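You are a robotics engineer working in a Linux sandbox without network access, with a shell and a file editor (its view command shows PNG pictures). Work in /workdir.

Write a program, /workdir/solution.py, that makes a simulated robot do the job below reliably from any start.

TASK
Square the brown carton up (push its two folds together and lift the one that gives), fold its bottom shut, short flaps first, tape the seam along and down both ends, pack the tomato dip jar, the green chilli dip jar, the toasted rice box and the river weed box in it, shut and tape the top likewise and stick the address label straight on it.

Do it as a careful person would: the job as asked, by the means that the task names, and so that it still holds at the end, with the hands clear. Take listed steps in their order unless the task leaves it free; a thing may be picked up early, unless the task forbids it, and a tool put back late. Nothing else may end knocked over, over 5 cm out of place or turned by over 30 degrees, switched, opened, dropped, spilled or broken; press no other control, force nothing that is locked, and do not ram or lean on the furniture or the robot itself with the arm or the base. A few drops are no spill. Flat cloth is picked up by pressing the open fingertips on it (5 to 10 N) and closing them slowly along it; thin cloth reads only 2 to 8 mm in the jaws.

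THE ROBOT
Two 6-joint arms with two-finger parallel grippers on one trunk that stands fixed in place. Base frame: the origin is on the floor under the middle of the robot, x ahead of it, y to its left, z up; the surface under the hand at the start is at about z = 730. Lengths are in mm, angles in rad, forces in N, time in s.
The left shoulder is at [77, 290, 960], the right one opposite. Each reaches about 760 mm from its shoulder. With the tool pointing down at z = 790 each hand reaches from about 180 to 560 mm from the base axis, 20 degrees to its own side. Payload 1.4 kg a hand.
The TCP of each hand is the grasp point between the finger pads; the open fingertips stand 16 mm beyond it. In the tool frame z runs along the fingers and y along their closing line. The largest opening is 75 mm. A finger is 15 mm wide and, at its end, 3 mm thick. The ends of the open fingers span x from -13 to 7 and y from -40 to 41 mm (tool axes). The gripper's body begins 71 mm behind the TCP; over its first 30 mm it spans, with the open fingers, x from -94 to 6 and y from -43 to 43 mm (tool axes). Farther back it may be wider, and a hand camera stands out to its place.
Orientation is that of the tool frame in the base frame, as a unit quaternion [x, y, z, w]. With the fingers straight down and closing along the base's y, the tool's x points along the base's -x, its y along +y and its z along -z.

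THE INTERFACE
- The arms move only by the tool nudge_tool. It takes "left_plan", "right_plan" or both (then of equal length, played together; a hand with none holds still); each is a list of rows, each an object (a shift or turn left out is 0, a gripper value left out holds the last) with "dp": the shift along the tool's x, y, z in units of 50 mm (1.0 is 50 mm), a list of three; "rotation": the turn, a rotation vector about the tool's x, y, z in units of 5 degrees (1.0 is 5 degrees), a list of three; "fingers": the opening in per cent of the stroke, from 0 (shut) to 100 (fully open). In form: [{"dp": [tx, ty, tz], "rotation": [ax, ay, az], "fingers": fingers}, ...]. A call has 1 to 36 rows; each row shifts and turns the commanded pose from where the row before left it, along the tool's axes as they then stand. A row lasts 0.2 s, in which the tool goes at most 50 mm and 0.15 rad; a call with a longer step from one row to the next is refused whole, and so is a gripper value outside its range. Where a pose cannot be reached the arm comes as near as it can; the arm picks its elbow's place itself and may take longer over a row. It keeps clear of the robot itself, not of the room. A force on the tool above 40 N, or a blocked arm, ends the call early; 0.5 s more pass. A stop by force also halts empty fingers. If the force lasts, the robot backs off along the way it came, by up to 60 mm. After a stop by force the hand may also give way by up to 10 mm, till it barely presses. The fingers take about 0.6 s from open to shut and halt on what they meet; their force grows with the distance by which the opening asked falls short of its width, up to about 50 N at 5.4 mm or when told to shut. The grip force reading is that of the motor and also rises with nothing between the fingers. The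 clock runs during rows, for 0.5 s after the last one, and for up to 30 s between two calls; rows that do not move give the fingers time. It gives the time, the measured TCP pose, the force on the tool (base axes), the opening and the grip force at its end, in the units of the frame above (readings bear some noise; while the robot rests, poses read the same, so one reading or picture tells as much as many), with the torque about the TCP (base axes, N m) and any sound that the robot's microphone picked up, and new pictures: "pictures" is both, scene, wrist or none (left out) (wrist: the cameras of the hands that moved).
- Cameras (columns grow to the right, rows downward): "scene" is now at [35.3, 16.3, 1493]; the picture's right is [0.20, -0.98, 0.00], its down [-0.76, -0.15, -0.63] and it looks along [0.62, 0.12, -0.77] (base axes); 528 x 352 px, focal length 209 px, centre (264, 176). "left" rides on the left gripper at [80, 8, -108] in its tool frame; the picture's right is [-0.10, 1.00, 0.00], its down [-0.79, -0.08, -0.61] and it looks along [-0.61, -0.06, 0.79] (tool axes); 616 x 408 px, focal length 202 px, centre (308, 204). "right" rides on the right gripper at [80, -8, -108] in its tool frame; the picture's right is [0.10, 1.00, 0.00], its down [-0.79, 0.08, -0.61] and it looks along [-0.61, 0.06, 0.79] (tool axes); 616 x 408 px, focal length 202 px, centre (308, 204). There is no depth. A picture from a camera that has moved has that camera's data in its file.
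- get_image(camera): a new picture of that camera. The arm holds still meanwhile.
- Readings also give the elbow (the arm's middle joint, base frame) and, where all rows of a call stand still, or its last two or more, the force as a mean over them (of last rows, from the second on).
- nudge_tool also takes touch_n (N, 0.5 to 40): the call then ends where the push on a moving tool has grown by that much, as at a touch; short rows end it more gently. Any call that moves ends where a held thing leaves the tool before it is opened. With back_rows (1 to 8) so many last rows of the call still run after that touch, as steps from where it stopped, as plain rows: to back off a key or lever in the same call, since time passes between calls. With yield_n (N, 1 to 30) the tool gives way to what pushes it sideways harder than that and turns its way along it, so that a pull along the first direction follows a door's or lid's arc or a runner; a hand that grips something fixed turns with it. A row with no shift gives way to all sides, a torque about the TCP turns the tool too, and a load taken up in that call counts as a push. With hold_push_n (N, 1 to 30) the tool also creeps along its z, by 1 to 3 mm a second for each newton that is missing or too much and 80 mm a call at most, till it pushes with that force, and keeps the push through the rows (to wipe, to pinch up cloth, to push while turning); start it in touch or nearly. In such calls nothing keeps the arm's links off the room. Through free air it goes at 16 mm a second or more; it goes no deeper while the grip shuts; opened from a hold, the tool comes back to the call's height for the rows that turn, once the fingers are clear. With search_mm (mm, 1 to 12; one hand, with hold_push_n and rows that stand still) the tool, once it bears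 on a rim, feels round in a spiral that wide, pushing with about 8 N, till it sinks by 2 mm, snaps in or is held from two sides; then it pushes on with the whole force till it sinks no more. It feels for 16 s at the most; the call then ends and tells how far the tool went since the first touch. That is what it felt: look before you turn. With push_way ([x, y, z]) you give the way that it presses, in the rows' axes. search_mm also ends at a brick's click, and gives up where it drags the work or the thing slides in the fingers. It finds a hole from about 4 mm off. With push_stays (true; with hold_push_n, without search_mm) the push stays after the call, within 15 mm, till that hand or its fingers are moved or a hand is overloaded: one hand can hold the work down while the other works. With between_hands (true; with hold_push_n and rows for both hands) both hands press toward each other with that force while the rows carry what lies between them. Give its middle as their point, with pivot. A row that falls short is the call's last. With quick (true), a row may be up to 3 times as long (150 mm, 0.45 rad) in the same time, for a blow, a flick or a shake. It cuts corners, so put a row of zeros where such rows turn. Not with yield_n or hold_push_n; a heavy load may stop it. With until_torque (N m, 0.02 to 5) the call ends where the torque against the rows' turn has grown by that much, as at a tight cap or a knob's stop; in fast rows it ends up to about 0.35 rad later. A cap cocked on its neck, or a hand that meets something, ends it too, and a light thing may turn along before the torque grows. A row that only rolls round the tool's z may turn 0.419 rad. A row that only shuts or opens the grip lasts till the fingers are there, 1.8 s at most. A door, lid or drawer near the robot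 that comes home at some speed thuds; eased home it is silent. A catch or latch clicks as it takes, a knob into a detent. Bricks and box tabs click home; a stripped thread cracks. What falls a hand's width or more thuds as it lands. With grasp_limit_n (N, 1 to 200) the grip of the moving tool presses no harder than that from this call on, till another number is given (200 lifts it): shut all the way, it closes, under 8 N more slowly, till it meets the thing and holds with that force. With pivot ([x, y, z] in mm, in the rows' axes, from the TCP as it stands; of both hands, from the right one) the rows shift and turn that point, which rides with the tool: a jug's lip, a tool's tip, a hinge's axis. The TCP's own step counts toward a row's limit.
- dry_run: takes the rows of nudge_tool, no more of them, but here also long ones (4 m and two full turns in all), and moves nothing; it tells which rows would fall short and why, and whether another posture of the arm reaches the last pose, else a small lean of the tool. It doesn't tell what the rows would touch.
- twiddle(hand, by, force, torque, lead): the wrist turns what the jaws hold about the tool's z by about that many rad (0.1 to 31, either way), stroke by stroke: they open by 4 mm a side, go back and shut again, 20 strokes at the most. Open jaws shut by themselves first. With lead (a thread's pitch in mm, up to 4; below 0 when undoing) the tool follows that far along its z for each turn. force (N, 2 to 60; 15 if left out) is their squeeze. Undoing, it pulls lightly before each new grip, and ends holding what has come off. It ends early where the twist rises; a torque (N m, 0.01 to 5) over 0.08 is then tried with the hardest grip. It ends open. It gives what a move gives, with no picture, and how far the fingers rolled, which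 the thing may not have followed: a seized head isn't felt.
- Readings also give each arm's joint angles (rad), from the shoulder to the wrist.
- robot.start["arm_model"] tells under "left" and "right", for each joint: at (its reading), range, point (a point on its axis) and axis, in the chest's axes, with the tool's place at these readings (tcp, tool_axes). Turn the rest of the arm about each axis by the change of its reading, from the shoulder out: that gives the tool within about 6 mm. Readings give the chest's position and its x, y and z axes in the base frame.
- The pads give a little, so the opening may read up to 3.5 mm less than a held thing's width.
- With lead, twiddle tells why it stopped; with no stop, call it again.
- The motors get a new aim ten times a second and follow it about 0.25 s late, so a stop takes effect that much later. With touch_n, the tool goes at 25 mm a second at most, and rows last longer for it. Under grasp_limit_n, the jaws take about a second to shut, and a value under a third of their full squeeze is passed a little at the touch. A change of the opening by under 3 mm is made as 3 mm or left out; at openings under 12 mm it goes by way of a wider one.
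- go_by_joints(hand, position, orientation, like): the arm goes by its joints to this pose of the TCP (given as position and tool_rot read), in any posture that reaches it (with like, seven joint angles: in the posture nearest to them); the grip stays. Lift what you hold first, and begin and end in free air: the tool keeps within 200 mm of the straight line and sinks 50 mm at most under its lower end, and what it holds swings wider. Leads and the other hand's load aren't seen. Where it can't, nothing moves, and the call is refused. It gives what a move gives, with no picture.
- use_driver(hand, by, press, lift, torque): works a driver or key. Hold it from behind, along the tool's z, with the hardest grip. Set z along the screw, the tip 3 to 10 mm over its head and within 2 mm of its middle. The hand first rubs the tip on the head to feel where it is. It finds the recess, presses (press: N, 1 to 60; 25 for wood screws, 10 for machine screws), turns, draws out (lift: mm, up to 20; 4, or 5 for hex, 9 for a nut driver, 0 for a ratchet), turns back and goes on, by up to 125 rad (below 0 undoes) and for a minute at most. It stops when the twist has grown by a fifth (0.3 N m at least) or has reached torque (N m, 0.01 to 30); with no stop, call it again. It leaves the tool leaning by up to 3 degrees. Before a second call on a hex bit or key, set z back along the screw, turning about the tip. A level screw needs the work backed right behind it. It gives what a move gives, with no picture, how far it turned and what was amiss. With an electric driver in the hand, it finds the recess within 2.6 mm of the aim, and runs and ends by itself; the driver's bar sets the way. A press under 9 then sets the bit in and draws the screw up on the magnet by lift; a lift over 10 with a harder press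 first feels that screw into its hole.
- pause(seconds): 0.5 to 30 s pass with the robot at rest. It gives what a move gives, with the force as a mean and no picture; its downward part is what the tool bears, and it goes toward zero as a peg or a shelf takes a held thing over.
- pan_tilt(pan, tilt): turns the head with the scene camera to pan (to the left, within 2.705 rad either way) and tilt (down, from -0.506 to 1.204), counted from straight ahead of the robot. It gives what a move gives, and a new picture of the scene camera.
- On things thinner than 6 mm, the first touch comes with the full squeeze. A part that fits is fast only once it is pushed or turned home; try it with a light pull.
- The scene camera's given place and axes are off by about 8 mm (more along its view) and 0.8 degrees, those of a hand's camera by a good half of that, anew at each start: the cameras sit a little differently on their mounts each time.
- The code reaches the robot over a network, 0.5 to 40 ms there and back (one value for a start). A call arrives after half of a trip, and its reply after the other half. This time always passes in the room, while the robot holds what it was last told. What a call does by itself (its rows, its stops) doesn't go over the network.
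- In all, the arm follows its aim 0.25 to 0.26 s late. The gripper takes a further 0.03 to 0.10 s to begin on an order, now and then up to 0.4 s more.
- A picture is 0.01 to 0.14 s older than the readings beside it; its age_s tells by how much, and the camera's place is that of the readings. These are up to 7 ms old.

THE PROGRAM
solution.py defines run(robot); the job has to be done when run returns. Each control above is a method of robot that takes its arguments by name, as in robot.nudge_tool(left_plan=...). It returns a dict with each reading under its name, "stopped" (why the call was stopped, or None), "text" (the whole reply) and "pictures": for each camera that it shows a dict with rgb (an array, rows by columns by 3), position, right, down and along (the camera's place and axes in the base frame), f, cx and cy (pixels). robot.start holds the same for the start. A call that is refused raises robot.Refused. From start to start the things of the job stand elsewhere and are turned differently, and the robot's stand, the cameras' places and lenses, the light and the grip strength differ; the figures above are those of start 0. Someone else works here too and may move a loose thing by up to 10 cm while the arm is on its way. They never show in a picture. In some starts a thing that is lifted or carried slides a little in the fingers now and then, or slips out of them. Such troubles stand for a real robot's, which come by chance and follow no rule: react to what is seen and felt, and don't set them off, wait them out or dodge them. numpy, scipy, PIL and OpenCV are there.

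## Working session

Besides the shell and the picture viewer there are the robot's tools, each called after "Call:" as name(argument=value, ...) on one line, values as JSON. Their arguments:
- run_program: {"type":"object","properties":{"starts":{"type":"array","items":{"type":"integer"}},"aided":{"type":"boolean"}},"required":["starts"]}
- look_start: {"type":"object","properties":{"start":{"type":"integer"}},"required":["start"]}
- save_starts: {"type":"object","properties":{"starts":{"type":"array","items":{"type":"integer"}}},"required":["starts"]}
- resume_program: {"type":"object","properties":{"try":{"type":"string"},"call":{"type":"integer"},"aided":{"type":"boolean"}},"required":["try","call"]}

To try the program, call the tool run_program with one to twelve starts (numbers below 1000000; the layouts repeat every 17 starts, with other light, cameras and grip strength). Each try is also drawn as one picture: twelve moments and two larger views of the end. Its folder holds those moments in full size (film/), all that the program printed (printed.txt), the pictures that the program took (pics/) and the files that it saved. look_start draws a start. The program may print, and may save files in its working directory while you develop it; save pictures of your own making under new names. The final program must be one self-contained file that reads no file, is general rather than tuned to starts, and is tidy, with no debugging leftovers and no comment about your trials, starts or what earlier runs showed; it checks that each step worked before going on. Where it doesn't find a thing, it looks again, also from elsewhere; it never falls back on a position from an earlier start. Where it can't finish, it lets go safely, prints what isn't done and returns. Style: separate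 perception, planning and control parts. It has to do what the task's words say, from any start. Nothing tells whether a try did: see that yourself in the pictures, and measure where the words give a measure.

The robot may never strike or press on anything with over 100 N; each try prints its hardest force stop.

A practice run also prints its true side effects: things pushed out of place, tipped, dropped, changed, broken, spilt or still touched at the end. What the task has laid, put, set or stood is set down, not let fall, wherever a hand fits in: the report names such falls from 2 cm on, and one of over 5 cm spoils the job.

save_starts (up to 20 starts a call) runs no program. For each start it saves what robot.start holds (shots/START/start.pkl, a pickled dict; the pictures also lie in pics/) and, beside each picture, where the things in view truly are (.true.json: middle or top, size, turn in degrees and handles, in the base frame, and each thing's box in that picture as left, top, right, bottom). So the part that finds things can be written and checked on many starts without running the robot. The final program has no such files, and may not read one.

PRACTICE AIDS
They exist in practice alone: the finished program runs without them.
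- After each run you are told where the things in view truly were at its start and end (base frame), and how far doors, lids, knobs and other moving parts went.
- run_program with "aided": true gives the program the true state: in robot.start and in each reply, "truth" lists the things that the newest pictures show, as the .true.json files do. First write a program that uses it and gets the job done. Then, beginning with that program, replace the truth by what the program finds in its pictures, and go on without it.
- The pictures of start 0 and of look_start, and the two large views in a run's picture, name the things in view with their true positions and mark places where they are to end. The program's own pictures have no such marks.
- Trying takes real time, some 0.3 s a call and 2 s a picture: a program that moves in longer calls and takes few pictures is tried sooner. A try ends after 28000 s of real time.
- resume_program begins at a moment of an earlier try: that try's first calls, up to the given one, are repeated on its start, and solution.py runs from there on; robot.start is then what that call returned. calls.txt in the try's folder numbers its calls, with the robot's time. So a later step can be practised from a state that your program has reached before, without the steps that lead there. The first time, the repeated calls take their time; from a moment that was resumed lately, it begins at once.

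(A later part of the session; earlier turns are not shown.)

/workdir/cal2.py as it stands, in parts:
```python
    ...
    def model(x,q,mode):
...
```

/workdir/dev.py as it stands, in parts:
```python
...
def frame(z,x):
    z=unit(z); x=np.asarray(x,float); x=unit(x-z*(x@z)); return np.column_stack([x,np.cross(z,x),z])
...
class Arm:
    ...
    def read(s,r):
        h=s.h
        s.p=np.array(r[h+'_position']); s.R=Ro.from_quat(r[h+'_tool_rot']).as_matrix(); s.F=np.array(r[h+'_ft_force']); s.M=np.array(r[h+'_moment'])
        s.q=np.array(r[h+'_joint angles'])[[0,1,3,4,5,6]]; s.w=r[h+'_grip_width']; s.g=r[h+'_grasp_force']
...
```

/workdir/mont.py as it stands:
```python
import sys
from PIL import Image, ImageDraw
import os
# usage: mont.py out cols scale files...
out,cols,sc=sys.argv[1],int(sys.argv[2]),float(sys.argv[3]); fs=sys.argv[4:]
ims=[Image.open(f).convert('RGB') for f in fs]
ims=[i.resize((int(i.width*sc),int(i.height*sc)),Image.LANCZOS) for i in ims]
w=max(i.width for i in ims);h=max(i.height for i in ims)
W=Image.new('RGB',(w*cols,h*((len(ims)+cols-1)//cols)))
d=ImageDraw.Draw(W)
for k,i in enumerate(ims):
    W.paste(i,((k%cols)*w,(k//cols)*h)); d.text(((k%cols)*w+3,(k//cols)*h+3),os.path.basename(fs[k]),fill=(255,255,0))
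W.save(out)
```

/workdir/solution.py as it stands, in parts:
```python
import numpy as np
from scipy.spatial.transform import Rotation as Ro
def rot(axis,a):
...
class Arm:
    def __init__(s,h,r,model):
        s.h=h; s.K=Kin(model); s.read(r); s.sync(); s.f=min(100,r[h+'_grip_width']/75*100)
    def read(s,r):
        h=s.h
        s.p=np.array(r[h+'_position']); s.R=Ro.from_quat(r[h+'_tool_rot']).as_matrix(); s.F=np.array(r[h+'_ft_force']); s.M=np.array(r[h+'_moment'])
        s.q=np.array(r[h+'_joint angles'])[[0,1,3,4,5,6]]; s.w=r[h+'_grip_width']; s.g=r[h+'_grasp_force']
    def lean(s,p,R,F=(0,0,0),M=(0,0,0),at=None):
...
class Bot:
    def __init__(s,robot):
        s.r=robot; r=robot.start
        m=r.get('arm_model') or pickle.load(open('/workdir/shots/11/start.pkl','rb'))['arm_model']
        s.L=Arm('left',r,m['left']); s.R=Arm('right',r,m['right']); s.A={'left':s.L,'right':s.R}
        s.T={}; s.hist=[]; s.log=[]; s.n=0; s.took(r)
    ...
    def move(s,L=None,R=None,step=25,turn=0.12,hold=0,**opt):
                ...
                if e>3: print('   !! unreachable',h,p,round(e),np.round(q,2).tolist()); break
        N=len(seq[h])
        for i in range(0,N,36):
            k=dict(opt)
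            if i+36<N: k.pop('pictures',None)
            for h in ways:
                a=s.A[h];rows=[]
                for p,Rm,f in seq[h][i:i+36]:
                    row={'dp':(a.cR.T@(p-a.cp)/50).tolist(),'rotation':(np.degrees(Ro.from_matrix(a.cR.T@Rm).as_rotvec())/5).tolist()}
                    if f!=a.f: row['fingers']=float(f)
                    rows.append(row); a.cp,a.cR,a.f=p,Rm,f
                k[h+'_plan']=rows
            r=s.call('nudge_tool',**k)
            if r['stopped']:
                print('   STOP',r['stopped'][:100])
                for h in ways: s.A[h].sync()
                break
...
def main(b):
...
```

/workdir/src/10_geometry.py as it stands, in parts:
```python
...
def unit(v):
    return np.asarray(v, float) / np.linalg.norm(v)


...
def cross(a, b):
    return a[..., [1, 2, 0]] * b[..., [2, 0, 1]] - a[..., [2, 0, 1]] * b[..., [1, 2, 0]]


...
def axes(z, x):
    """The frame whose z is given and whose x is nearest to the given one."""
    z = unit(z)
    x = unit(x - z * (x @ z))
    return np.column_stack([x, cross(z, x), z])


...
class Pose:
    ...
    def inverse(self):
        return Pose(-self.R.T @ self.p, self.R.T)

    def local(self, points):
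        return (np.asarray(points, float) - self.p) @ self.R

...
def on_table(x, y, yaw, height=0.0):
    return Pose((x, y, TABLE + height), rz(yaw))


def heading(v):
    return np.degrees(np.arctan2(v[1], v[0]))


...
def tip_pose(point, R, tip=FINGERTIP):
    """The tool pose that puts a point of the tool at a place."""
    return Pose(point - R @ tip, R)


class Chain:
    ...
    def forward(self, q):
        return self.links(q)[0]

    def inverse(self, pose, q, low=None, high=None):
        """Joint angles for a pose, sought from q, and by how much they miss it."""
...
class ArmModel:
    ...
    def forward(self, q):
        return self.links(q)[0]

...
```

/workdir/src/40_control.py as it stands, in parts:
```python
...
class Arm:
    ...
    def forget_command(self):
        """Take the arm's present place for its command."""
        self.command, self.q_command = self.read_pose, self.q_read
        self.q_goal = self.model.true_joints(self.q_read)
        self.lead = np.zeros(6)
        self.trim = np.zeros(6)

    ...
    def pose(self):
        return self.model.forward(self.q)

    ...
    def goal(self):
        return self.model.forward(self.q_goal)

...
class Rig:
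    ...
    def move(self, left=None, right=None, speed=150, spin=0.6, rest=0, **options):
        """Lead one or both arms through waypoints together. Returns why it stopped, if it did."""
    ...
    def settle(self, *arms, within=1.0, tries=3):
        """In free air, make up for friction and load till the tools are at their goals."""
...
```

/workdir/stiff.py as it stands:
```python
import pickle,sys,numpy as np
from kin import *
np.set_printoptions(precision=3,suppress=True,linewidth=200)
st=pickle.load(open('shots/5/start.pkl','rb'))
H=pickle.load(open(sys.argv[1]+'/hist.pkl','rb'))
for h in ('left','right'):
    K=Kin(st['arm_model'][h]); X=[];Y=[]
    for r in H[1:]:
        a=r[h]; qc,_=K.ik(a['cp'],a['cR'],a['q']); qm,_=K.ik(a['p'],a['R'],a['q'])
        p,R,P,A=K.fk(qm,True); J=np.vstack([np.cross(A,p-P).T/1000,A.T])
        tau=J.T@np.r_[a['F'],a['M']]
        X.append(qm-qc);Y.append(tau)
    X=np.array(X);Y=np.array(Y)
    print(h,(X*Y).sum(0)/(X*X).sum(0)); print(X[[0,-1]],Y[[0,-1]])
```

```bash
cd /workdir && mkdir -p old && mv kin.py dev.py x1.py stiff.py cal2.py old/ 2>/dev/null; cp old/kin.py . ; cat > devh.py <<'EOF'


# ---------------------------------------------------------------- dev only
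import pickle, copy, os, time, traceback
np.set_printoptions(precision=1, suppress=True, linewidth=200)
KEEP = ("command", "q_command", "q_goal", "lead", "trim", "fingers")


def plain(o):
    if isinstance(o, Pose): return ("Pose", o.p, o.R)
    if isinstance(o, dict): return {k: plain(v) for k, v in o.items()}
    if isinstance(o, (list, tuple)): return type(o)(plain(v) for v in o)
    if hasattr(o, "__dict__") and type(o).__name__ in globals(): return ("Obj", type(o).__name__, plain(vars(o)))
    return copy.deepcopy(o)


def unplain(o):
    if isinstance(o, tuple) and len(o) == 3 and isinstance(o[0], str) and o[0] == "Pose": return Pose(o[1], o[2])
    if isinstance(o, tuple) and len(o) == 3 and isinstance(o[0], str) and o[0] == "Obj":
        x = object.__new__(globals()[o[1]]); vars(x).update(unplain(o[2])); return x
    if isinstance(o, dict): return {k: unplain(v) for k, v in o.items()}
    if isinstance(o, (list, tuple)): return type(o)(unplain(v) for v in o)
    return o


class DevRig(Rig):
    """resume = (try, call) or None"""
    def __init__(self, robot, resume=None):
        self.S = int(os.getcwd().split("start")[-1].split("/")[0]) if "start" in os.getcwd() else START
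        self.T, self.n, self.snaps, self.views, self.mem, self.truths = {}, 0, {}, [], {}, []
        real = robot.start
        if resume:
            old = pickle.load(open(f"/workdir/runs/{resume[0]}/snaps.pkl", "rb"))
            robot.start = old["start"]
        self.start0 = robot.start
        super().__init__(robot)
        robot.start = real
        self.gauge = Pose()
        if resume:
            self.n = resume[1] if resume[1] is not None else max(k for k in old if k != "start")
            self.snaps = {k: v for k, v in old.items() if k != "start" and k <= self.n}
            s = unplain(old[self.n])
            for h, a in self.arms.items():
                vars(a).update(s[h]); a.model.calibration = s["cal"][h]
                if "left_position" in real: a.read(real)
                else: vars(a).update(s["read" + h])
            self.calibration.scene, self.gauge, self.mem, self.T = s["cal"]["scene"], s["gauge"], s["mem"], s["T"]
        self.took(real)

    def load_calibration(self):
        c = pickle.load(open(f"/workdir/calib{self.S}.pkl", "rb"))
        for h, a in self.arms.items():
            a.model.calibration = c[h]; a.forget_command()
        self.calibration.scene = c["scene"]
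        self.gauge = on_table(*c["place"]) * on_table(*c["true"]).inverse()
        return on_table(*c["place"])

    def snap(self):
        s = {h: {k: getattr(a, k) for k in KEEP} for h, a in self.arms.items()}
        s.update({"read" + h: {k: getattr(a, k) for k in ("read_pose", "q_read", "force", "width")} for h, a in self.arms.items()})
        s.update(cal={"scene": self.calibration.scene, **{h: a.model.calibration for h, a in self.arms.items()}}, gauge=self.gauge, mem=self.mem, T=self.T)
        self.snaps[self.n] = plain(s)

    def took(self, r):
        self.last = r
        if r.get("truth"):
            self.T = dict(self.T, **{t["name"]: t for t in r["truth"]}); self.seen = {t["name"]: t for t in r["truth"]}
        for l in r["text"].split("\n"):
            if l and not l.startswith(("stopped", "taken", "time", "left_", "right_", "chest", "head", "pictures", "left joints", "right joints", "truth")): print("   >>", l[:200])
        if r.get("stopped"): print("   STOP", r["stopped"][:160])

    def call(self, control, **k):
        if self.n not in self.snaps: self.snap()
        r = super().call(control, **k); self.n += 1; self.took(r)
        return r

    def look(self, camera):
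        v = super().look(camera)
        d = {k: x for k, x in vars(v).items() if k != "cache"}
        self.views.append(plain(dict(d, n=self.n, truth=self.last.get("truth"), gauge=self.gauge)))
        return v

    def state(self, tag="", frame=None, arms=None):
        o = f"[{self.n}] {tag}"
        for a in arms or self.arms.values():
            p = a.pose(FINGERTIP); lag = a.goal(FINGERTIP) - p; F = a.force
            if frame: p, lag, F = frame.local(p), lag @ frame.R, F @ frame.R
            o += f" | {a.name[0].upper()} tip{p} lag{lag} F{F.round(0)} w{a.width:.1f}"
        print(o)

    def carton(self, *more):
        o, e = "   ", ""
        for k, t in sorted(self.seen.items()):
            if k == "brown carton": o += f"C{self.gauge(t['centre']).round(0)} yaw{t['yaw']} tilt{t['tilt']} "
            elif k == "brown carton inside": continue
            elif k.startswith("brown carton"):
                w = k.split(); o += w[2][0].upper() + w[3][0] + f"={t['now']:.0f} "
            elif any(m in k for m in more): e += f"\n   {k}:{ {a: b for a, b in t.items() if a not in ('name', 'box')} } "
        print(o + e)

    def peek(self, *more, cam="scene"):
        self.look(cam); self.carton(*more)

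    def save(self):
        self.snap()
        pickle.dump(dict(self.snaps, start=self.start0), open("snaps.pkl", "wb"))
        pickle.dump(self.views, open("views.pkl", "wb"))
        print("calls", self.n)

    def ik(self, arm, pose):
        q, miss = arm.model.inverse(pose, arm.q_goal)
        if miss > 1: q, miss = arm.model.inverse(pose, vec(heading(pose.p - arm.model.chain.points[0]) / 57.3, .8, 1.2, .6, 1.57, 0))
        if miss > 1: print("   !! ik", arm.name, pose.p, round(miss), np.round(q, 2).tolist())
        return q


def run(robot):
    b = DevRig(robot, RESUME)
    try: main(b)
    except Exception: traceback.print_exc(file=__import__("sys").stdout)
    finally: b.save()


RESUME = None
START = 5
EOF
cat > mk.sh <<'EOF'
#!/bin/sh
cat src/*.py devh.py ${1:-x.py} > solution.py && python -m py_compile solution.py
EOF
chmod +x mk.sh
cat > lib.py <<'EOF'
import glob,pickle,sys,time
exec(''.join(open(f).read() for f in sorted(glob.glob('/workdir/src/*.py')))+open('/workdir/devh.py').read())
def arms(s=5,cal=True):
    st=pickle.load(open(f'/workdir/shots/{s}/start.pkl','rb')); A={h:Arm(h,st) for h in ('left','right')}
    if cal:
        c=pickle.load(open(f'/workdir/calib{s}.pkl','rb'))
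        for h in A: A[h].model.calibration=c[h]
    return A['left'],A['right']
def views(run):
    out=[]
    for d in pickle.load(open(f'/workdir/runs/{run}/views.pkl','rb')):
        v=object.__new__(View); vars(v).update(unplain(d)); v.cache={}; out.append(v)
    return out
def reach(a,P):
    q,m=a.model.inverse(P,vec(heading(P.p-a.model.chain.points[0])/57.3,.8,1.2,.6,1.57,0))
    return q,m,np.minimum(q-a.model.chain.low,a.model.chain.high-q).min()
EOF
python - <<'EOF'
exec(open('lib.py').read())
L,R=arms()
print(np.degrees(L.model.chain.low),np.degrees(L.model.chain.high),L.q_read, L.model.chain.axes)
print(pickle.load(open('calib5.pkl','rb')))
EOF
cat runs/010_start5/printed.txt | head -40; cat runs/012_start5/calls.txt | head -5
```

```text
[-148.  -88.    2.  -88.    2. -118.] [173. 118. 175.  88. 178. 118.] [-0.6  0.1  1.8  1.2  1.6 -0.6] [[ 0.   0.  -1. ]
 [-0.5  0.8  0. ]
 [-0.5  0.8  0. ]
 [-0.5  0.8  0. ]
 [ 0.8  0.5  0. ]
 [ 0.  -0.   1. ]]
{'left': array([-0. , -0. , -0. ,  0. , -0. , -0. , -5.1, -7.2, -2.6, -2. , -3.9, -6.2, -0. , -0. ,  0. ]), 'right': array([ 0. , -0. ,  0. ,  0.1, -0. , -0. , 17.4, -4.7, -4.8, -1.2, -0.6,  2.3,  0. ,  0. , -0. ]), 'scene': array([-16.1, -13.2,  11.7,  -0. ,   0. ,  -0. ]), 'place': array([ 437.1, -133.6,  -82.4]), 'true': array([ 442. , -131.1,  -82.6])}
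   !! unreachable right [ 475.2 -401.5  864.1] 52 [-0.35, 1.21, 0.46, 1.54, 1.14, -0.53]
   >> right hand out of reach, approached as far as the arm can: row 13 (row 13: joint 4 at its end (1 is at the shoulder); short by 18.0 mm and 0.035 rad)
   !! unreachable right [ 475.2 -401.5  843.1] 15 [-0.35, 1.19, 0.61, 1.54, 1.14, -0.53]
[2]  L p[428.7  -7.7 760.9] e[1.8 0.  2.8] F[-0.3 -0.4  0.8] w0.0/42 R p[ 466.7 -391.8  770.8] e[-8.5  9.7 11.7] F[-1.3  0.3  0.1] w0.0/41
   STOP stopped in row 7 (left hand): the force on the tool changed by as much as was asked; the commanded p
[3] touchL L p[427.4  -7.6 746.7] e[0. 0. 0.] F[-0.8 -0.3  0.4] w0.0/41 R p[ 467.  -391.3  771.6] e[-8.2 10.2 12.5] F[-0.1  0.2  0.8] w0.0/42
   STOP stopped in row 2 (right hand): the force on the tool changed by as much as was asked; the commanded 
[4] touchR L p[427.5  -7.5 746.7] e[0.1 0.1 0. ] F[ 0.6  0.1 -0.3] w0.0/40 R p[ 467.2 -391.4  771.4] e[0. 0. 0.] F[-0.2 -0.1  0.2] w0.0/41
[428.6 -16.5 733.5] [ 466.5 -384.4  757. ]
[6]  L p[427.1  -8.2 746.1] e[ 1.2 -0.2  3.7] F[-2.4  0.8  0.7] w0.0/41 R p[ 467.6 -389.9  779.9] e[ 0.8 -1.5  1.5] F[-3.7  0.8  0.7] w0.0/41
[7]  L p[427.1  -9.1 746.3] e[0.9 1.8 4. ] F[-1.4  0.9  1.2] w0.0/41 R p[ 465.1 -388.1  776.3] e[-1.4 -2.7 -2.1] F[ 1.2 -0.2 -0.8] w0.0/42
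[8]  L p[427.9 -11.2 746.1] e[1.3 2.7 3.8] F[-1.1  2.   0.5] w0.0/42 R p[ 463.7 -384.9  775.3] e[-2.4 -2.4 -3.1] F[ 4.3 -0.7 -0.9] w0.0/41
[9]  L p[426.4 -14.6 745.9] e[-0.6  2.2  3.7] F[-1.4  0.5  1.7] w0.0/41 R p[ 462.4 -381.4  775.7] e[-3.3 -1.9 -2.7] F[ 1.1 -1.3  1.5] w0.0/41
[10] 3 L p[429.8 -25.8 750.2] e[-0.3  3.6 -0.5] F[-0.4  0.4  0.8] w0.0/42 R p[ 460.9 -366.5  779.2] e[-1.  -1.6 -2.3] F[ 1.7 -0.4 -0.9] w0.0/41
   C[443.0, -136.0, 733.0] yaw-83.0 tilt1 Bb=0 Bt=0 Bw=178[462,-285,740] in[401.0, -142.0, 810.0] -83.0 Lb=0 Lt=0 Lw=2[439,-106,740] Rb=-0 Rt=-0 Rw=2[465,-315,734] 
[11] 6 L p[429.2 -34.7 753.8] e[-3.5  7.1 -5.7] F[-1.1  2.2 -0.1] w0.0/42 R p[ 458.5 -352.8  784.6] e[ 0.5 -2.1 -0.4] F[-1.   1.4  0.1] w0.0/41
   C[443.0, -145.0, 735.0] yaw-82.0 tilt1 Bb=0 Bt=-0 Bw=178[464,-293,740] in[402.0, -152.0, 811.0] -82.0 Lb=0 Lt=0 Lw=2[439,-115,742] Rb=0 Rt=-0 Rw=2[468,-323,733] 
[12] 9 L p[430.6 -46.3 760.7] e[-4.   7.7 -8.1] F[-0.7  1.3  0.3] w0.0/42 R p[ 454.2 -338.2  789. ] e[ 0.1 -1.4  0. ] F[-3.7  1.   0.8] w0.0/41
   C[447.0, -157.0, 739.0] yaw-81.0 tilt3 Bb=0 Bt=-0 Bw=178[470,-305,741] in[406.0, -167.0, 816.0] -81.0 Lb=0 Lt=0 Lw=2[442,-127,747] Rb=0 Rt=0 Rw=2[475,-334,733] 
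[13] 12 L p[433.1 -58.4 769.8] e[-2.8  7.6 -8.7] F[ 2.6 -0.2 -1.5] w0.0/42 R p[ 450.1 -325.6  791.4] e[-0.1 -2.3 -2. ] F[ 1.  -0.6  0. ] w0.0/41
   C[450.0, -169.0, 745.0] yaw-80.0 tilt4 Bb=0 Bt=0 Bw=178[477,-317,743] in[410.0, -182.0, 822.0] -80.0 Lb=0 Lt=0 Lw=2[445,-140,754] Rb=0 Rt=0 Rw=2[482,-346,735] 
[14] 15 L p[433.1 -70.1 778.3] e[ -3.5   7.6 -10.3] F[ 1.7  0.3 -1.5] w0.0/42 R p[ 446.4 -312.5  796.6] e[-0.  -2.3 -1.7] F[ 1.3  0.  -0.8] w0.0/41
   C[453.0, -181.0, 752.0] yaw-79.0 tilt6 Bb=0 Bt=0 Bw=178[482,-328,746] in[413.0, -196.0, 828.0] -79.0 Lb=0 Lt=0 Lw=2[447,-152,761] Rb=0 Rt=0 Rw=2[487,-357,736] 
[15] 18 L p[433.1 -82.  786.6] e[ -3.6   7.1 -12.4] F[-1.4  3.1  0.1] w0.0/41 R p[ 442.1 -298.7  801.7] e[-0.6 -1.3 -1.8] F[-0.7  0.6 -0.6] w0.0/41
   C[455.0, -193.0, 758.0] yaw-78.0 tilt7 Bb=0 Bt=0 Bw=178[487,-339,749] Fb=-0 in[416.0, -211.0, 834.0] -78.0 Lb=0 Lt=0 Lw=2[449,-164,768] Rb=0 Rw=2[493,-368,738] 
[16] 21 L p[431.  -90.9 795. ] e[ -5.2   9.4 -14.8] F[ 0.8  1.6 -0.4] w0.0/42 R p[ 444.9 -288.4  804.4] e[ 5.7 -3.4 -4.7] F[ 2.3 -1.2 -0.7] w0.0/42
   C[454.0, -201.0, 764.0] yaw-77.0 tilt8 Bb=0 Bt=0 Bw=178[488,-347,751] Fb=-0 in[416.0, -222.0, 840.0] -77.0 Lb=0 Lt=0 Lw=2[448,-173,775] Rb=0 Rw=2[495,-375,740] 
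[17] 24 L p[ 431.8 -101.3  805.9] e[ -3.2   9.8 -14.9] F[ 0.   0.5 -0.3] w0.0/41 R p[ 444.2 -276.4  807.2] e[ 8.3 -3.5 -7.8] F[-0.5 -0.5 -0.4] w0.0/42
   C[455.0, -212.0, 772.0] yaw-77.0 tilt10 Bb=0 Bt=0 Bw=178[490,-357,755] Fb=-0 in[417.0, -235.0, 848.0] -77.0 Lb=0 Lt=0 Lw=2[449,-184,784] Rb=0 Rw=2[497,-385,743] 
[18] 27 L p[ 432.3 -113.7  819. ] e[ -0.9   7.8 -13. ] F[ 0.4 -0.1 -1. ] w0.0/41 R p[ 447.  -266.3  809.8] e[ 14.2  -5.  -11.3] F[-1.   1.1 -0.5] w0.0/41
   C[454.0, -221.0, 758.0] yaw-76.0 tilt7 Bb=0 Bt=0 Bw=178[491,-366,748] Fb=-0 in[415.0, -240.0, 834.0] -76.0 Lb=0 Lt=0 Lw=2[447,-193,768] Rb=0 Rw=2[498,-395,738] 
1 0.8 s go_by_joints
2 2.8 s go_by_joints
3 4.3 s nudge_tool
4 5.2 s go_by_joints
5 6.2 s nudge_tool
```

```bash
cd /workdir && cat > x.py <<'EOF'
def main(b):
    C=b.load_calibration(); L,R=b.left,b.right
    t=35
    RL=C.R@axes(vec(np.sin(np.radians(t)),0,-np.cos(np.radians(t))),Y)
    RR=C.R@axes(vec(-np.sin(np.radians(t)),0,-np.cos(np.radians(t))),Y)
    tl=lambda x,z: tip_pose(C((x,0,z)),RL); tr=lambda x,z: tip_pose(C((x,0,z)),RR)
    b.move(left=Go(b.ik(L,tl(-120,120)),0),right=Go(b.ik(R,tr(270,120)),0))
    b.move(left=tl(-120,14),right=tr(270,14)); b.settle(L,R); b.state('above',C)
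    b.look('left');b.look('right');b.peek()
    for z in (6,0,-6):
        b.move(left=tl(-120,z),right=tr(270,z),speed=30); b.state(f'z{z}',C)
    zl=C.local(L.pose(FINGERTIP))[2]; zr=C.local(R.pose(FINGERTIP))[2]
    b.move(left=tl(-120,zl),right=tr(270,zr+5.5),speed=30); b.settle(R,within=.5); b.state('level',C)
    b.move(left=tl(-100,zl),right=tr(250,zr+5.5),speed=30); b.state('in',C)
    b.look('left');b.look('right');b.peek()
EOF
./mk.sh
```

```text
(no output)
```

Call:
run_program(starts=[5], aided=true)

```text
start 5: the program ran to its end; ended at 5 s after 1 calls; force stops 0; side effects: none; picture: runs/013_start5/film.png
truly, at the start (base frame, mm): brown carton middle [442.0, -131.0, 732.0], turned -83.0 degrees; tomato dip jar middle [474.0, 133.0, 763.0], turned -75.0 degrees; brown carton inside top [400.0, -136.0, 808.0], turned -83.0 degrees; green chilli dip jar middle [381.0, 132.0, 763.0], turned -157.0 degrees; toasted rice box middle [627.0, 25.0, 750.0], turned 73.0 degrees; river weed box middle [582.0, 121.0, 747.0], turned -123.0 degrees; address label middle [736.0, 132.0, 805.0], turned -97.0 degrees; brown carton left bottom flap middle [356.0, -112.0, 738.0], turned to 0.0 degrees (shut 90.0, open 0.0); brown carton front bottom flap middle [356.0, -142.0, 732.0], turned to 0.0 degrees (shut 90.0, open 0.0); brown carton left wall middle [438.0, -101.0, 738.0], turned to 2.0 degrees (shut 90.0, open 0.0); brown carton back bottom flap middle [376.0, -291.0, 741.0], turned to 0.0 degrees (shut 90.0, open 0.0); black die middle [516.0, 440.0, 742.0], turned -90.0 degrees; brass die middle [516.0, 360.0, 742.0], turned -90.0 degrees; brown carton back wall middle [461.0, -280.0, 741.0], turned to 178.0 degrees (shut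 90.0, open 0.0); brown carton left top flap middle [520.0, -91.0, 738.0], turned to 0.0 degrees (shut 90.0, open 0.0); brown carton front top flap middle [528.0, -120.0, 732.0], turned to 0.0 degrees (shut 90.0, open 0.0)
truly, at the end (base frame, mm): brown carton middle [442.0, -131.0, 732.0], turned -83.0 degrees; tomato dip jar middle [474.0, 133.0, 763.0], turned -75.0 degrees; brown carton inside top [400.0, -136.0, 808.0], turned -83.0 degrees; green chilli dip jar middle [381.0, 132.0, 763.0], turned -157.0 degrees; toasted rice box middle [627.0, 25.0, 750.0], turned 73.0 degrees; river weed box middle [582.0, 121.0, 747.0], turned -123.0 degrees; address label middle [736.0, 132.0, 805.0], turned -97.0 degrees; brown carton right wall middle [465.0, -310.0, 734.0], turned to 2.0 degrees (shut 90.0, open 0.0); brown carton left bottom flap middle [356.0, -112.0, 738.0], turned to 0.0 degrees (shut 90.0, open 0.0); red tape gun middle [566.0, -437.0, 759.0], turned -1.0 degrees; brown carton back wall middle [461.0, -280.0, 741.0], turned to 178.0 degrees (shut 90.0, open 0.0); brown carton right top flap middle [547.0, -299.0, 734.0], turned to -0.0 degrees (shut 90.0, open 0.0); brown carton left wall middle [438.0, -101.0, 738.0], turned to 2.0 degrees (shut 90.0, open 0.0); brown carton back bottom flap middle [376.0, -291.0, 741.0], turned to 0.0 degrees (shut 90.0, open 0.0); brown carton front bottom flap middle [356.0, -142.0, 732.0], turned to 0.0 degrees (shut 90.0, open 0.0); brown carton back top flap middle [547.0, -269.0, 741.0], turned to 0.0 degrees (shut 90.0, open 0.0)
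truly, parts that move: brown carton left bottom flap turns from 90 (shut) to 0 (open) degrees: 0 at the start, 0 to 0 on the way, 0 at the end; brown carton front bottom flap turns from 90 (shut) to 0 (open) degrees: 0 at the start, 0 to 0 on the way, 0 at the end; brown carton left wall turns from 90 (shut) to 0 (open) degrees: 2 at the start, 2 to 2 on the way, 2 at the end; brown carton back bottom flap turns from 90 (shut) to 0 (open) degrees: 0 at the start, 0 to 0 on the way, 0 at the end; brown carton back wall turns from 90 (shut) to 0 (open) degrees: 178 at the start, 178 to 178 on the way, 178 at the end; brown carton left top flap turns from 90 (shut) to 0 (open) degrees: 0 at the start, 0 to 0 on the way, 0 at the end; brown carton front top flap turns from 90 (shut) to 0 (open) degrees: 0 at the start, 0 to 0 on the way, 0 at the end; brown carton back top flap turns from 90 (shut) to 0 (open) degrees: 0 at the start, 0 to 0 on the way, 0 at the end
   !! ik left [420.   -5.6 863.1] 395 [0.52, 0.32, 2.3, 0.06, 1.12, 1.99]
   !! ik right [ 474.1 -410.3  863.1] 78 [-0.52, 0.78, 1.33, 1.43, 1.1, 2.01]
Traceback (most recent call last):
  File "solution.py", line 783, in run
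    try: main(b)
         ~~~~^^^
  File "solution.py", line 797, in main
    b.move(left=tl(-120,14),right=tr(270,14)); b.settle(L,R); b.state('above',C)
    ~~~~~~^^^^^^^^^^^^^^^^^^^^^^^^^^^^^^^^^^^
  File "solution.py", line 589, in move
    steps[arm] += self.interpolate(arm, steps[arm][-1], leg, count)
                  ~~~~~~~~~~~~~~~~^^^^^^^^^^^^^^^^^^^^^^^^^^^^^^^^^
  File "solution.py", line 623, in interpolate
    raise Trouble(f"the {arm.name} hand cannot reach a place")
<run_path>.Trouble: the left hand cannot reach a place
calls 1
```

```bash
cd /workdir && cat > fake.py <<'EOF'
"""kinematic stand-in: catches errors and unreachable poses before a real run"""
import pickle,os,numpy as np,sys,io,contextlib
os.makedirs('/tmp/fk',exist_ok=True); os.chdir('/tmp/fk')
g={}; exec(compile(open('/workdir/solution.py').read(),'solution.py','exec'),g)
Pose,Rot=g['Pose'],g['Rotation']
S=int(sys.argv[1]) if len(sys.argv)>1 else g['START']; g['START']=S
class F:
    class Refused(Exception): pass
    def __init__(s):
        s.start=pickle.load(open(f'/workdir/shots/{S%17}/start.pkl','rb')); s.r=dict(s.start,stopped=None,text='',truth=[{'name':'x'}])
        s.A={h:g['Arm'](h,s.start) for h in('left','right')}; s.t=0
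        if g['RESUME']:
            old=pickle.load(open(f"/workdir/runs/{g['RESUME'][0]}/snaps.pkl",'rb')); n=g['RESUME'][1] or max(k for k in old if k!='start'); st=g['unplain'](old[n])
            for h,a in s.A.items(): a.command,a.q_command,a.width=st[h]['command'],st[h]['q_command'],st['read'+h]['width']
        s.start=dict(s.rep(),arm_model=s.start['arm_model'])
    def rep(s):
        r=dict(s.r)
        for h,a in s.A.items():
            P=a.model.chain.forward(a.q_command); r[h+'_position']=P.p; r[h+'_tool_rot']=Rot.from_matrix(P.R).as_quat(); r[h+'_joint angles']=np.insert(a.q_command,2,0); r[h+'_grip_width']=a.width
        return r
    def nudge_tool(s,**k):
        for h,a in s.A.items():
            for row in k.get(h+'_plan',[]):
                a.command=a.command*Pose(np.array(row['dp'])*50,g['exp_rot'](np.radians(np.array(row['rotation'])*5))); a.q_command=a.model.chain.inverse(a.command,a.q_command)[0]
                if 'fingers' in row: a.width=row['fingers']*.75
        return s.rep()
    def __getattr__(s,n): return lambda **k: s.rep()
o=io.StringIO()
with contextlib.redirect_stdout(o): g['run'](F())
t=o.getvalue()
print(t[t.index('Traceback'):] if 'Traceback' in t else 'ok', *[l for l in t.split('\n') if '!!' in l or l.startswith('calls')],sep='\n')
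EOF
sed -i 's/np.radians(t))),Y)/np.radians(t))),-Y)/' x.py && echo 'cat src/*.py devh.py ${1:-x.py} > solution.py && python fake.py' > mk.sh && ./mk.sh
```

```text
ok
   !! ik right [ 474.1 -410.3  863.1] 114 [-0.41, 1.3, 0.26, 1.52, 1.06, -0.63]
calls 14
```

```bash
cd /workdir && python - <<'EOF'
exec(open('lib.py').read())
L,R=arms(); C=on_table(437,-133.6,-82.4)
for t in (15,25,35,45):
  for pit in (0,15,30):
    o=[]
    for x,z in ((270,0),(270,60),(200,120),(110,150)):
        RR=C.R@rx(pit)@axes(vec(-np.sin(np.radians(t)),0,-np.cos(np.radians(t))),-Y)
        q,m,mg=reach(R,tip_pose(C((x,0,z)),RR)); o.append((round(m),round(mg,2)))
    print(t,pit,RR[:,2].round(2).tolist(),[(a,float(b)) for a,b in o])
EOF
```

```text
15 0 [-0.03, 0.26, -0.97] [(0, 0.55), (0, 0.38), (0, 0.33), (0, 0.33)]
15 15 [0.21, 0.29, -0.93] [(0, 0.95), (0, 0.78), (0, 0.7), (0, 0.71)]
15 30 [0.44, 0.32, -0.84] [(0, 1.05), (0, 1.05), (0, 1.07), (0, 1.01)]
25 0 [-0.06, 0.42, -0.91] [(0, 0.38), (0, 0.22), (0, 0.23), (0, 0.3)]
25 15 [0.18, 0.45, -0.88] [(0, 0.77), (0, 0.61), (0, 0.6), (0, 0.67)]
25 30 [0.39, 0.48, -0.78] [(0, 0.89), (0, 0.89), (0, 0.92), (0, 1.01)]
35 0 [-0.08, 0.57, -0.82] [(0, 0.15), (4, 0.02), (0, 0.1), (0, 0.25)]
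35 15 [0.13, 0.6, -0.79] [(0, 0.54), (0, 0.39), (0, 0.45), (0, 0.61)]
35 30 [0.33, 0.62, -0.71] [(0, 0.75), (0, 0.71), (0, 0.76), (0, 0.81)]
45 0 [-0.09, 0.7, -0.71] [(85, 0.02), (131, 0.02), (27, 0.02), (0, 0.17)]
45 15 [0.09, 0.73, -0.68] [(0, 0.25), (0, 0.12), (0, 0.26), (0, 0.5)]
45 30 [0.26, 0.75, -0.61] [(0, 0.53), (0, 0.39), (0, 0.54), (0, 0.64)]
```

```bash
cd /workdir && cat > x.py <<'EOF'
def level(z,near):
    x=unit(cross(z,Z)); return axes(z,x if x@near>0 else -x)
def main(b):
    C=b.load_calibration(); L,R=b.left,b.right
    RL=C.R@level(vec(.57,.1,-.8),-Y); RR=C.R@level(vec(-.57,.15,-.8),-Y)
    tl=lambda x,z: tip_pose(C((x,0,z)),RL); tr=lambda x,z: tip_pose(C((x,0,z)),RR)
    b.move(left=Go(b.ik(L,tl(-120,80)),0),right=Go(b.ik(R,tr(270,80)),0))
    b.move(left=tl(-120,14),right=tr(270,14)); b.settle(L,R); b.state('above',C)
    b.look('left');b.look('right');b.peek()
    for z in (6,0,-6):
        b.move(left=tl(-120,z),right=tr(270,z),speed=30); b.state(f'z{z}',C)
    zl=C.local(L.pose(FINGERTIP))[2]; zr=C.local(R.pose(FINGERTIP))[2]
    b.move(left=tl(-120,zl),right=tr(270,zr+5.5),speed=30); b.settle(R,within=.5); b.state('level',C)
    b.move(left=tl(-100,zl),right=tr(250,zr+5.5),speed=30); b.state('in',C)
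    b.look('left');b.look('right');b.peek()
EOF
./mk.sh
```

```text
ok
calls 14
```

Call:
run_program(starts=[5], aided=true)

```text
start 5: the program ran to its end; ended at 14 s after 17 calls; force stops 0; side effects: carton is still touched; picture: runs/014_start5/film.png
truly, at the start (base frame, mm): brown carton middle [442.0, -131.0, 732.0], turned -83.0 degrees; tomato dip jar middle [474.0, 133.0, 763.0], turned -75.0 degrees; brown carton inside top [400.0, -136.0, 808.0], turned -83.0 degrees; green chilli dip jar middle [381.0, 132.0, 763.0], turned -157.0 degrees; toasted rice box middle [627.0, 25.0, 750.0], turned 73.0 degrees; river weed box middle [582.0, 121.0, 747.0], turned -123.0 degrees; address label middle [736.0, 132.0, 805.0], turned -97.0 degrees; brown carton left bottom flap middle [356.0, -112.0, 738.0], turned to 0.0 degrees (shut 90.0, open 0.0); brown carton front bottom flap middle [356.0, -142.0, 732.0], turned to 0.0 degrees (shut 90.0, open 0.0); brown carton left wall middle [438.0, -101.0, 738.0], turned to 2.0 degrees (shut 90.0, open 0.0); brown carton back bottom flap middle [376.0, -291.0, 741.0], turned to 0.0 degrees (shut 90.0, open 0.0); black die middle [516.0, 440.0, 742.0], turned -90.0 degrees; brass die middle [516.0, 360.0, 742.0], turned -90.0 degrees; brown carton back wall middle [461.0, -280.0, 741.0], turned to 178.0 degrees (shut 90.0, open 0.0); brown carton left top flap middle [520.0, -91.0, 738.0], turned to 0.0 degrees (shut 90.0, open 0.0); brown carton front top flap middle [528.0, -120.0, 732.0], turned to 0.0 degrees (shut 90.0, open 0.0)
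truly, at the end (base frame, mm): brown carton middle [442.0, -134.0, 732.0], turned -82.0 degrees; tomato dip jar middle [474.0, 133.0, 763.0], turned -75.0 degrees; brown carton inside top [400.0, -140.0, 808.0], turned -82.0 degrees; green chilli dip jar middle [381.0, 132.0, 763.0], turned -157.0 degrees; toasted rice box middle [627.0, 25.0, 750.0], turned 73.0 degrees; river weed box middle [582.0, 121.0, 747.0], turned -123.0 degrees; address label middle [736.0, 132.0, 805.0], turned -97.0 degrees; brown carton right wall middle [466.0, -313.0, 734.0], turned to 2.0 degrees (shut 90.0, open 0.0); brown carton left wall middle [438.0, -104.0, 738.0], turned to 2.0 degrees (shut 90.0, open 0.0); brown carton back wall middle [462.0, -283.0, 741.0], turned to 178.0 degrees (shut 90.0, open 0.0); brown carton right bottom flap middle [384.0, -323.0, 734.0], turned to -0.0 degrees (shut 90.0, open 0.0); brown carton left bottom flap middle [356.0, -115.0, 738.0], turned to 0.0 degrees (shut 90.0, open 0.0); brown carton left top flap middle [520.0, -93.0, 738.0], turned to 0.0 degrees (shut 90.0, open 0.0); red tape gun middle [566.0, -437.0, 759.0], turned -1.0 degrees; brown carton back bottom flap middle [376.0, -294.0, 741.0], turned to 0.0 degrees (shut 90.0, open 0.0); brown carton back top flap middle [548.0, -271.0, 741.0], turned to 0.0 degrees (shut 90.0, open 0.0)
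truly, parts that move: brown carton left bottom flap turns from 90 (shut) to 0 (open) degrees: 0 at the start, 0 to 0 on the way, 0 at the end; brown carton front bottom flap turns from 90 (shut) to 0 (open) degrees: 0 at the start, 0 to 0 on the way, 0 at the end; brown carton left wall turns from 90 (shut) to 0 (open) degrees: 2 at the start, 2 to 2 on the way, 2 at the end; brown carton back bottom flap turns from 90 (shut) to 0 (open) degrees: 0 at the start, 0 to 0 on the way, 0 at the end; brown carton back wall turns from 90 (shut) to 0 (open) degrees: 178 at the start, 178 to 178 on the way, 178 at the end; brown carton left top flap turns from 90 (shut) to 0 (open) degrees: 0 at the start, 0 to 0 on the way, 0 at the end; brown carton front top flap turns from 90 (shut) to 0 (open) degrees: 0 at the start, 0 to 0 on the way, 0 at the end; brown carton back top flap turns from 90 (shut) to 0 (open) degrees: 0 at the start, 0 to 0 on the way, 0 at the end
[3] above | L tip[-119.9    0.8   14.5] lag[-0.1 -0.8 -0.5] F[ 0. -1.  1.] w0.0 | R tip[270.3   0.5  14.7] lag[-0.3 -0.5 -0.7] F[0. 0. 3.] w0.0
   C[ 437. -133.  732.] yaw-83.0 tilt0 Bb=0 Bt=0 Bw=178 Lb=0 Lt=0 Lw=2 Rb=-0 Rw=2 
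[7] z6 | L tip[-120.1   -0.     6.6] lag[ 0.1  0.  -0.6] F[-0. -0.  1.] w0.0 | R tip[269.7   1.3  15. ] lag[ 0.3 -1.3 -9. ] F[ 1. -0.  3.] w0.0
[8] z0 | L tip[-120.7   -0.6   -0.5] lag[0.7 0.6 0.5] F[ 0. -1. -1.] w0.0 | R tip[270.    1.5  15. ] lag[ -0.   -1.5 -15. ] F[-1. -2.  4.] w0.0
[9] z-6 | L tip[-119.7    0.3   -0.6] lag[-0.3 -0.4 -5.4] F[-3. -0.  3.] w0.0 | R tip[269.4   2.3  15.1] lag[  0.6  -2.3 -21.1] F[-2. -2.  6.] w0.0
[13] level | L tip[-120.    -0.    -1.1] lag[-0.   0.   0.5] F[-0.  0.  1.] w0.0 | R tip[272.6   1.5  22.9] lag[-2.6 -1.5 -2.4] F[ 1.  2. -0.] w0.0
[14] in | L tip[-101.1   -1.5   -1.4] lag[1.1 1.5 0.9] F[-1. -2.  2.] w0.0 | R tip[252.9   1.8  20.6] lag[-2.9 -1.8  0. ] F[ 1.  0. -0.] w0.0
   C[ 437. -136.  732.] yaw-82.0 tilt0 Bb=0 Bt=0 Bw=178 Lb=0 Lt=0 Lw=2 Rb=-0 Rw=2 
calls 17
```

```bash
cd /workdir && ls runs/014_start5 runs/014_start5/pics runs/014_start5/film | tr '\n' ' '; python mont.py pics/a.png 2 1 $(ls runs/014_start5/pics/*.png | tail -3) $(ls runs/014_start5/film/* | tail -1)
```

```text
runs/014_start5: calls.txt film film.png pics printed.txt snaps.pkl solution.py views.pkl  runs/014_start5/film: 00_0s.png 01_0s.png 02_6s.png 03_6s.png 04_7s.png 05_7s.png 06_12s.png 07_12s.png 08_14s.png 09_14s.png 10_14s.png 11_14s.png  runs/014_start5/pics: 000_left.json 000_left.png 000_right.json 000_right.png 000_scene.json 000_scene.png 005_left.json 005_left.png 006_right.json 006_right.png 007_scene.json 007_scene.png 017_left.json 017_left.png 018_right.json 018_right.png 019_scene.json 019_scene.png 
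```

View /workdir/pics/a.png

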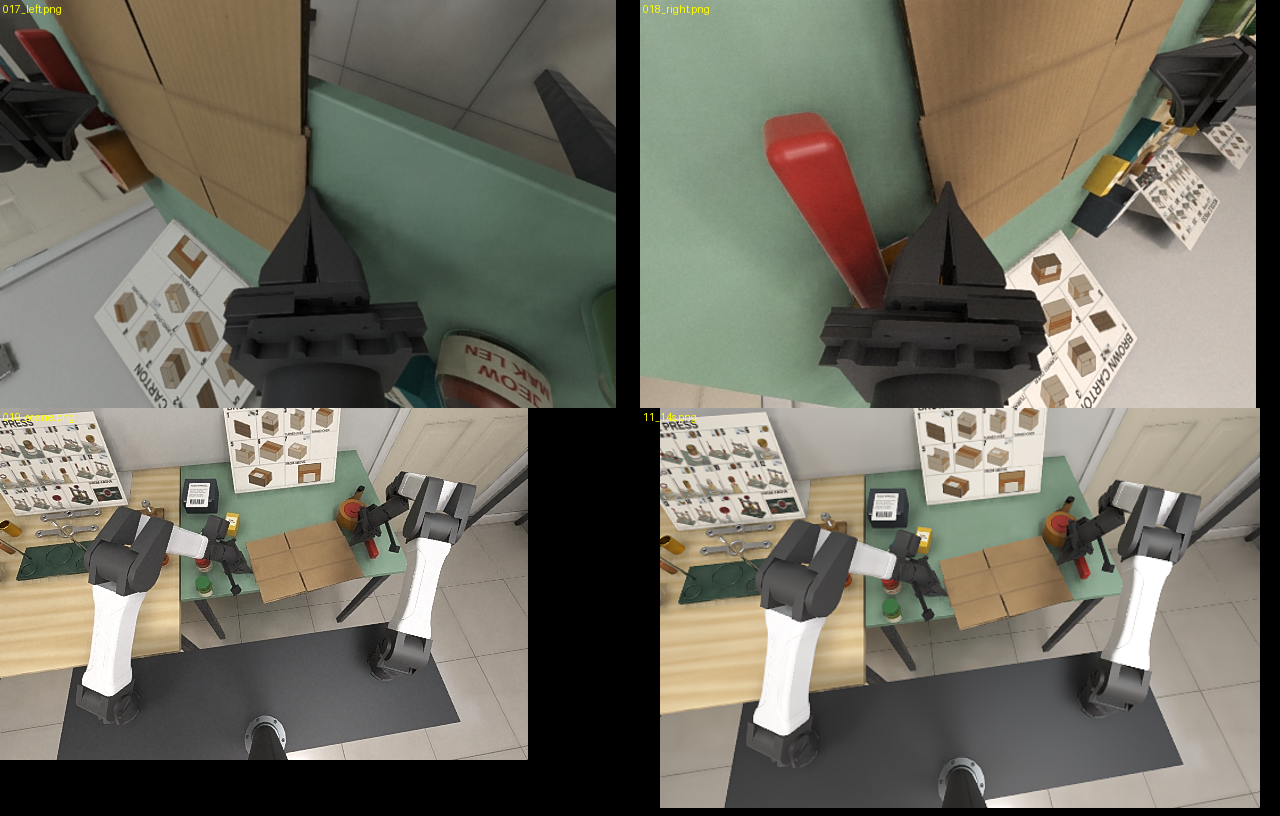

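```bash
cd /workdir && cat > x.py <<'EOF'
def level(z,near):
    x=unit(cross(z,Z)); return axes(z,x if x@near>0 else -x)
def main(b):
    C=b.load_calibration(); L,R=b.left,b.right
    RL=C.R@level(vec(.37,0,-.93),-Y); RR=C.R@level(vec(-.37,0,-.93),-Y); RV=C.R@axes(-Z,-Y)
    tl=lambda x,z: tip_pose(C((x,0,z)),RL); tr=lambda x,z,r=RR: tip_pose(C((x,0,z)),r)
    b.move(left=Go(b.ik(L,tl(-160,80)),0),right=Go(b.ik(R,tr(265,80,RV)),0))
    b.move(right=[tr(265,5,RV),tr(222,5,RV),tr(235,10,RV)],speed=60); b.state('shifted',C)
    C=C*Pose((-33,0,0))
    b.move(left=tl(-118,10),right=tr(268,10)); b.settle(L,R); b.state('above',C)
    b.move(left=tl(-118,-6),right=tr(268,-6),speed=30); b.state(f'z',C)
    zl=C.local(L.pose(FINGERTIP))[2]; zr=C.local(R.pose(FINGERTIP))[2]
    b.move(left=tl(-118,zl+.5),right=tr(268,zr+7.5),speed=30); b.settle(R,within=.5); b.state('level',C)
    b.move(left=tl(-101,zl+.5),right=tr(251,zr+7.5),speed=30); b.state('in',C)
    b.look('right');b.peek(); b.mem.update(C=C,RL=RL,RR=RR)
EOF
./mk.sh
```

```text
ok
calls 9
```

Call:
run_program(starts=[5], aided=true)

```text
start 5: the program ran to its end; ended at 17 s after 14 calls; force stops 0; side effects: carton is still touched; carton right is still touched; carton back is still touched; picture: runs/015_start5/film.png
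truly, at the start (base frame, mm): brown carton middle [442.0, -131.0, 732.0], turned -83.0 degrees; tomato dip jar middle [474.0, 133.0, 763.0], turned -75.0 degrees; brown carton inside top [400.0, -136.0, 808.0], turned -83.0 degrees; green chilli dip jar middle [381.0, 132.0, 763.0], turned -157.0 degrees; toasted rice box middle [627.0, 25.0, 750.0], turned 73.0 degrees; river weed box middle [582.0, 121.0, 747.0], turned -123.0 degrees; address label middle [736.0, 132.0, 805.0], turned -97.0 degrees; brown carton left bottom flap middle [356.0, -112.0, 738.0], turned to 0.0 degrees (shut 90.0, open 0.0); brown carton front bottom flap middle [356.0, -142.0, 732.0], turned to 0.0 degrees (shut 90.0, open 0.0); brown carton left wall middle [438.0, -101.0, 738.0], turned to 2.0 degrees (shut 90.0, open 0.0); brown carton back bottom flap middle [376.0, -291.0, 741.0], turned to 0.0 degrees (shut 90.0, open 0.0); black die middle [516.0, 440.0, 742.0], turned -90.0 degrees; brass die middle [516.0, 360.0, 742.0], turned -90.0 degrees; brown carton back wall middle [461.0, -280.0, 741.0], turned to 178.0 degrees (shut 90.0, open 0.0); brown carton left top flap middle [520.0, -91.0, 738.0], turned to 0.0 degrees (shut 90.0, open 0.0); brown carton front top flap middle [528.0, -120.0, 732.0], turned to 0.0 degrees (shut 90.0, open 0.0)
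truly, at the end (base frame, mm): brown carton middle [439.0, -99.0, 732.0], turned -83.0 degrees; tomato dip jar middle [474.0, 133.0, 763.0], turned -75.0 degrees; brown carton inside top [397.0, -104.0, 809.0], turned -83.0 degrees; green chilli dip jar middle [381.0, 132.0, 763.0], turned -157.0 degrees; toasted rice box middle [627.0, 25.0, 750.0], turned 73.0 degrees; river weed box middle [582.0, 121.0, 747.0], turned -123.0 degrees; address label middle [736.0, 132.0, 805.0], turned -97.0 degrees; brown carton left wall middle [435.0, -69.0, 738.0], turned to 2.0 degrees (shut 90.0, open 0.0); brown carton right wall middle [461.0, -277.0, 734.0], turned to 2.0 degrees (shut 90.0, open 0.0); brown carton back wall middle [457.0, -247.0, 741.0], turned to 178.0 degrees (shut 90.0, open 0.0); brown carton left top flap middle [517.0, -58.0, 738.0], turned to 0.0 degrees (shut 90.0, open 0.0); brown carton left bottom flap middle [353.0, -79.0, 738.0], turned to 0.0 degrees (shut 90.0, open 0.0); brown carton right bottom flap middle [379.0, -287.0, 734.0], turned to -0.0 degrees (shut 90.0, open 0.0); red tape gun middle [566.0, -437.0, 759.0], turned -1.0 degrees; brown carton back top flap middle [543.0, -237.0, 741.0], turned to 0.0 degrees (shut 90.0, open 0.0); brown carton front top flap middle [524.0, -88.0, 732.0], turned to 0.0 degrees (shut 90.0, open 0.0)
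truly, parts that move: brown carton left bottom flap turns from 90 (shut) to 0 (open) degrees: 0 at the start, 0 to 0 on the way, 0 at the end; brown carton front bottom flap turns from 90 (shut) to 0 (open) degrees: 0 at the start, 0 to 0 on the way, 0 at the end; brown carton left wall turns from 90 (shut) to 0 (open) degrees: 2 at the start, 2 to 2 on the way, 2 at the end; brown carton back bottom flap turns from 90 (shut) to 0 (open) degrees: 0 at the start, 0 to 0 on the way, 0 at the end; brown carton back wall turns from 90 (shut) to 0 (open) degrees: 178 at the start, 178 to 178 on the way, 178 at the end; brown carton left top flap turns from 90 (shut) to 0 (open) degrees: 0 at the start, 0 to 0 on the way, 0 at the end; brown carton front top flap turns from 90 (shut) to 0 (open) degrees: 0 at the start, 0 to 0 on the way, 0 at the end; brown carton back top flap turns from 90 (shut) to 0 (open) degrees: 0 at the start, 0 to 0 on the way, 0 at the end
[2] shifted | L tip[-162.6   -0.3   79.3] lag[2.6 0.3 0.7] F[-1.  0.  1.] w0.0 | R tip[233.1  -1.5   8.1] lag[1.9 1.5 1.9] F[-0. -1. -1.] w0.0
[6] above | L tip[-116.6    0.2   10.1] lag[-1.4 -0.2 -0.1] F[ 0.  2. -1.] w0.0 | R tip[268.3   0.    9.1] lag[-0.3 -0.1  0.9] F[-0. -2.  0.] w0.0
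[7] z | L tip[-116.1    0.5   -1.5] lag[-1.9 -0.5 -4.5] F[-1. -2.  3.] w0.0 | R tip[267.6   2.4  -1.2] lag[ 0.4 -2.4 -4.8] F[2. 2. 1.] w0.0
[11] level | L tip[-116.4    0.1   -1.6] lag[-1.6 -0.1  0.6] F[1. 0. 0.] w0.0 | R tip[268.3   0.4   8.6] lag[-0.3 -0.4 -2.3] F[ 0.  0. -0.] w0.0
[12] in | L tip[-103.2    1.    -2.6] lag[ 2.2 -1.   1.6] F[-2. -2.  2.] w0.0 | R tip[255.4   1.3   7.6] lag[-4.4 -1.3 -1.3] F[2. 3. 0.] w0.0
   C[ 434. -102.  732.] yaw-83.0 tilt0 Bt=0 Bw=178 Ft=0 Lb=0 Lt=0 Lw=2 Rb=-0 Rw=2 
calls 14
```

```bash
cd /workdir && cat > x.py <<'EOF'
RESUME=('015_start5',14)
def main(b):
    L,R=b.left,b.right; C,RL,RR=[b.mem[k] for k in('C','RL','RR')]
    tl=lambda x,z: tip_pose(C((x,0,z)),RL); tr=lambda x,z,r=RR: tip_pose(C((x,0,z)),r)
    ex=C.R[:,0]
    for F,z in ((3,7),(6,10),(9,20),(12,25),(15,25),(18,25),(22,25),(26,25)):
        b.move(left=Go(tl(-103,-1.5),push=F*ex-.5*Z),right=Go(tr(255,z),push=-F*ex+.5*Z),speed=60); b.state(f'F{F}',C); b.peek()
        if max(np.linalg.norm(a.lag) for a in (L,R))>20: break
    b.look('left');b.look('right')
EOF
./mk.sh
```

```text
ok
calls 20
```

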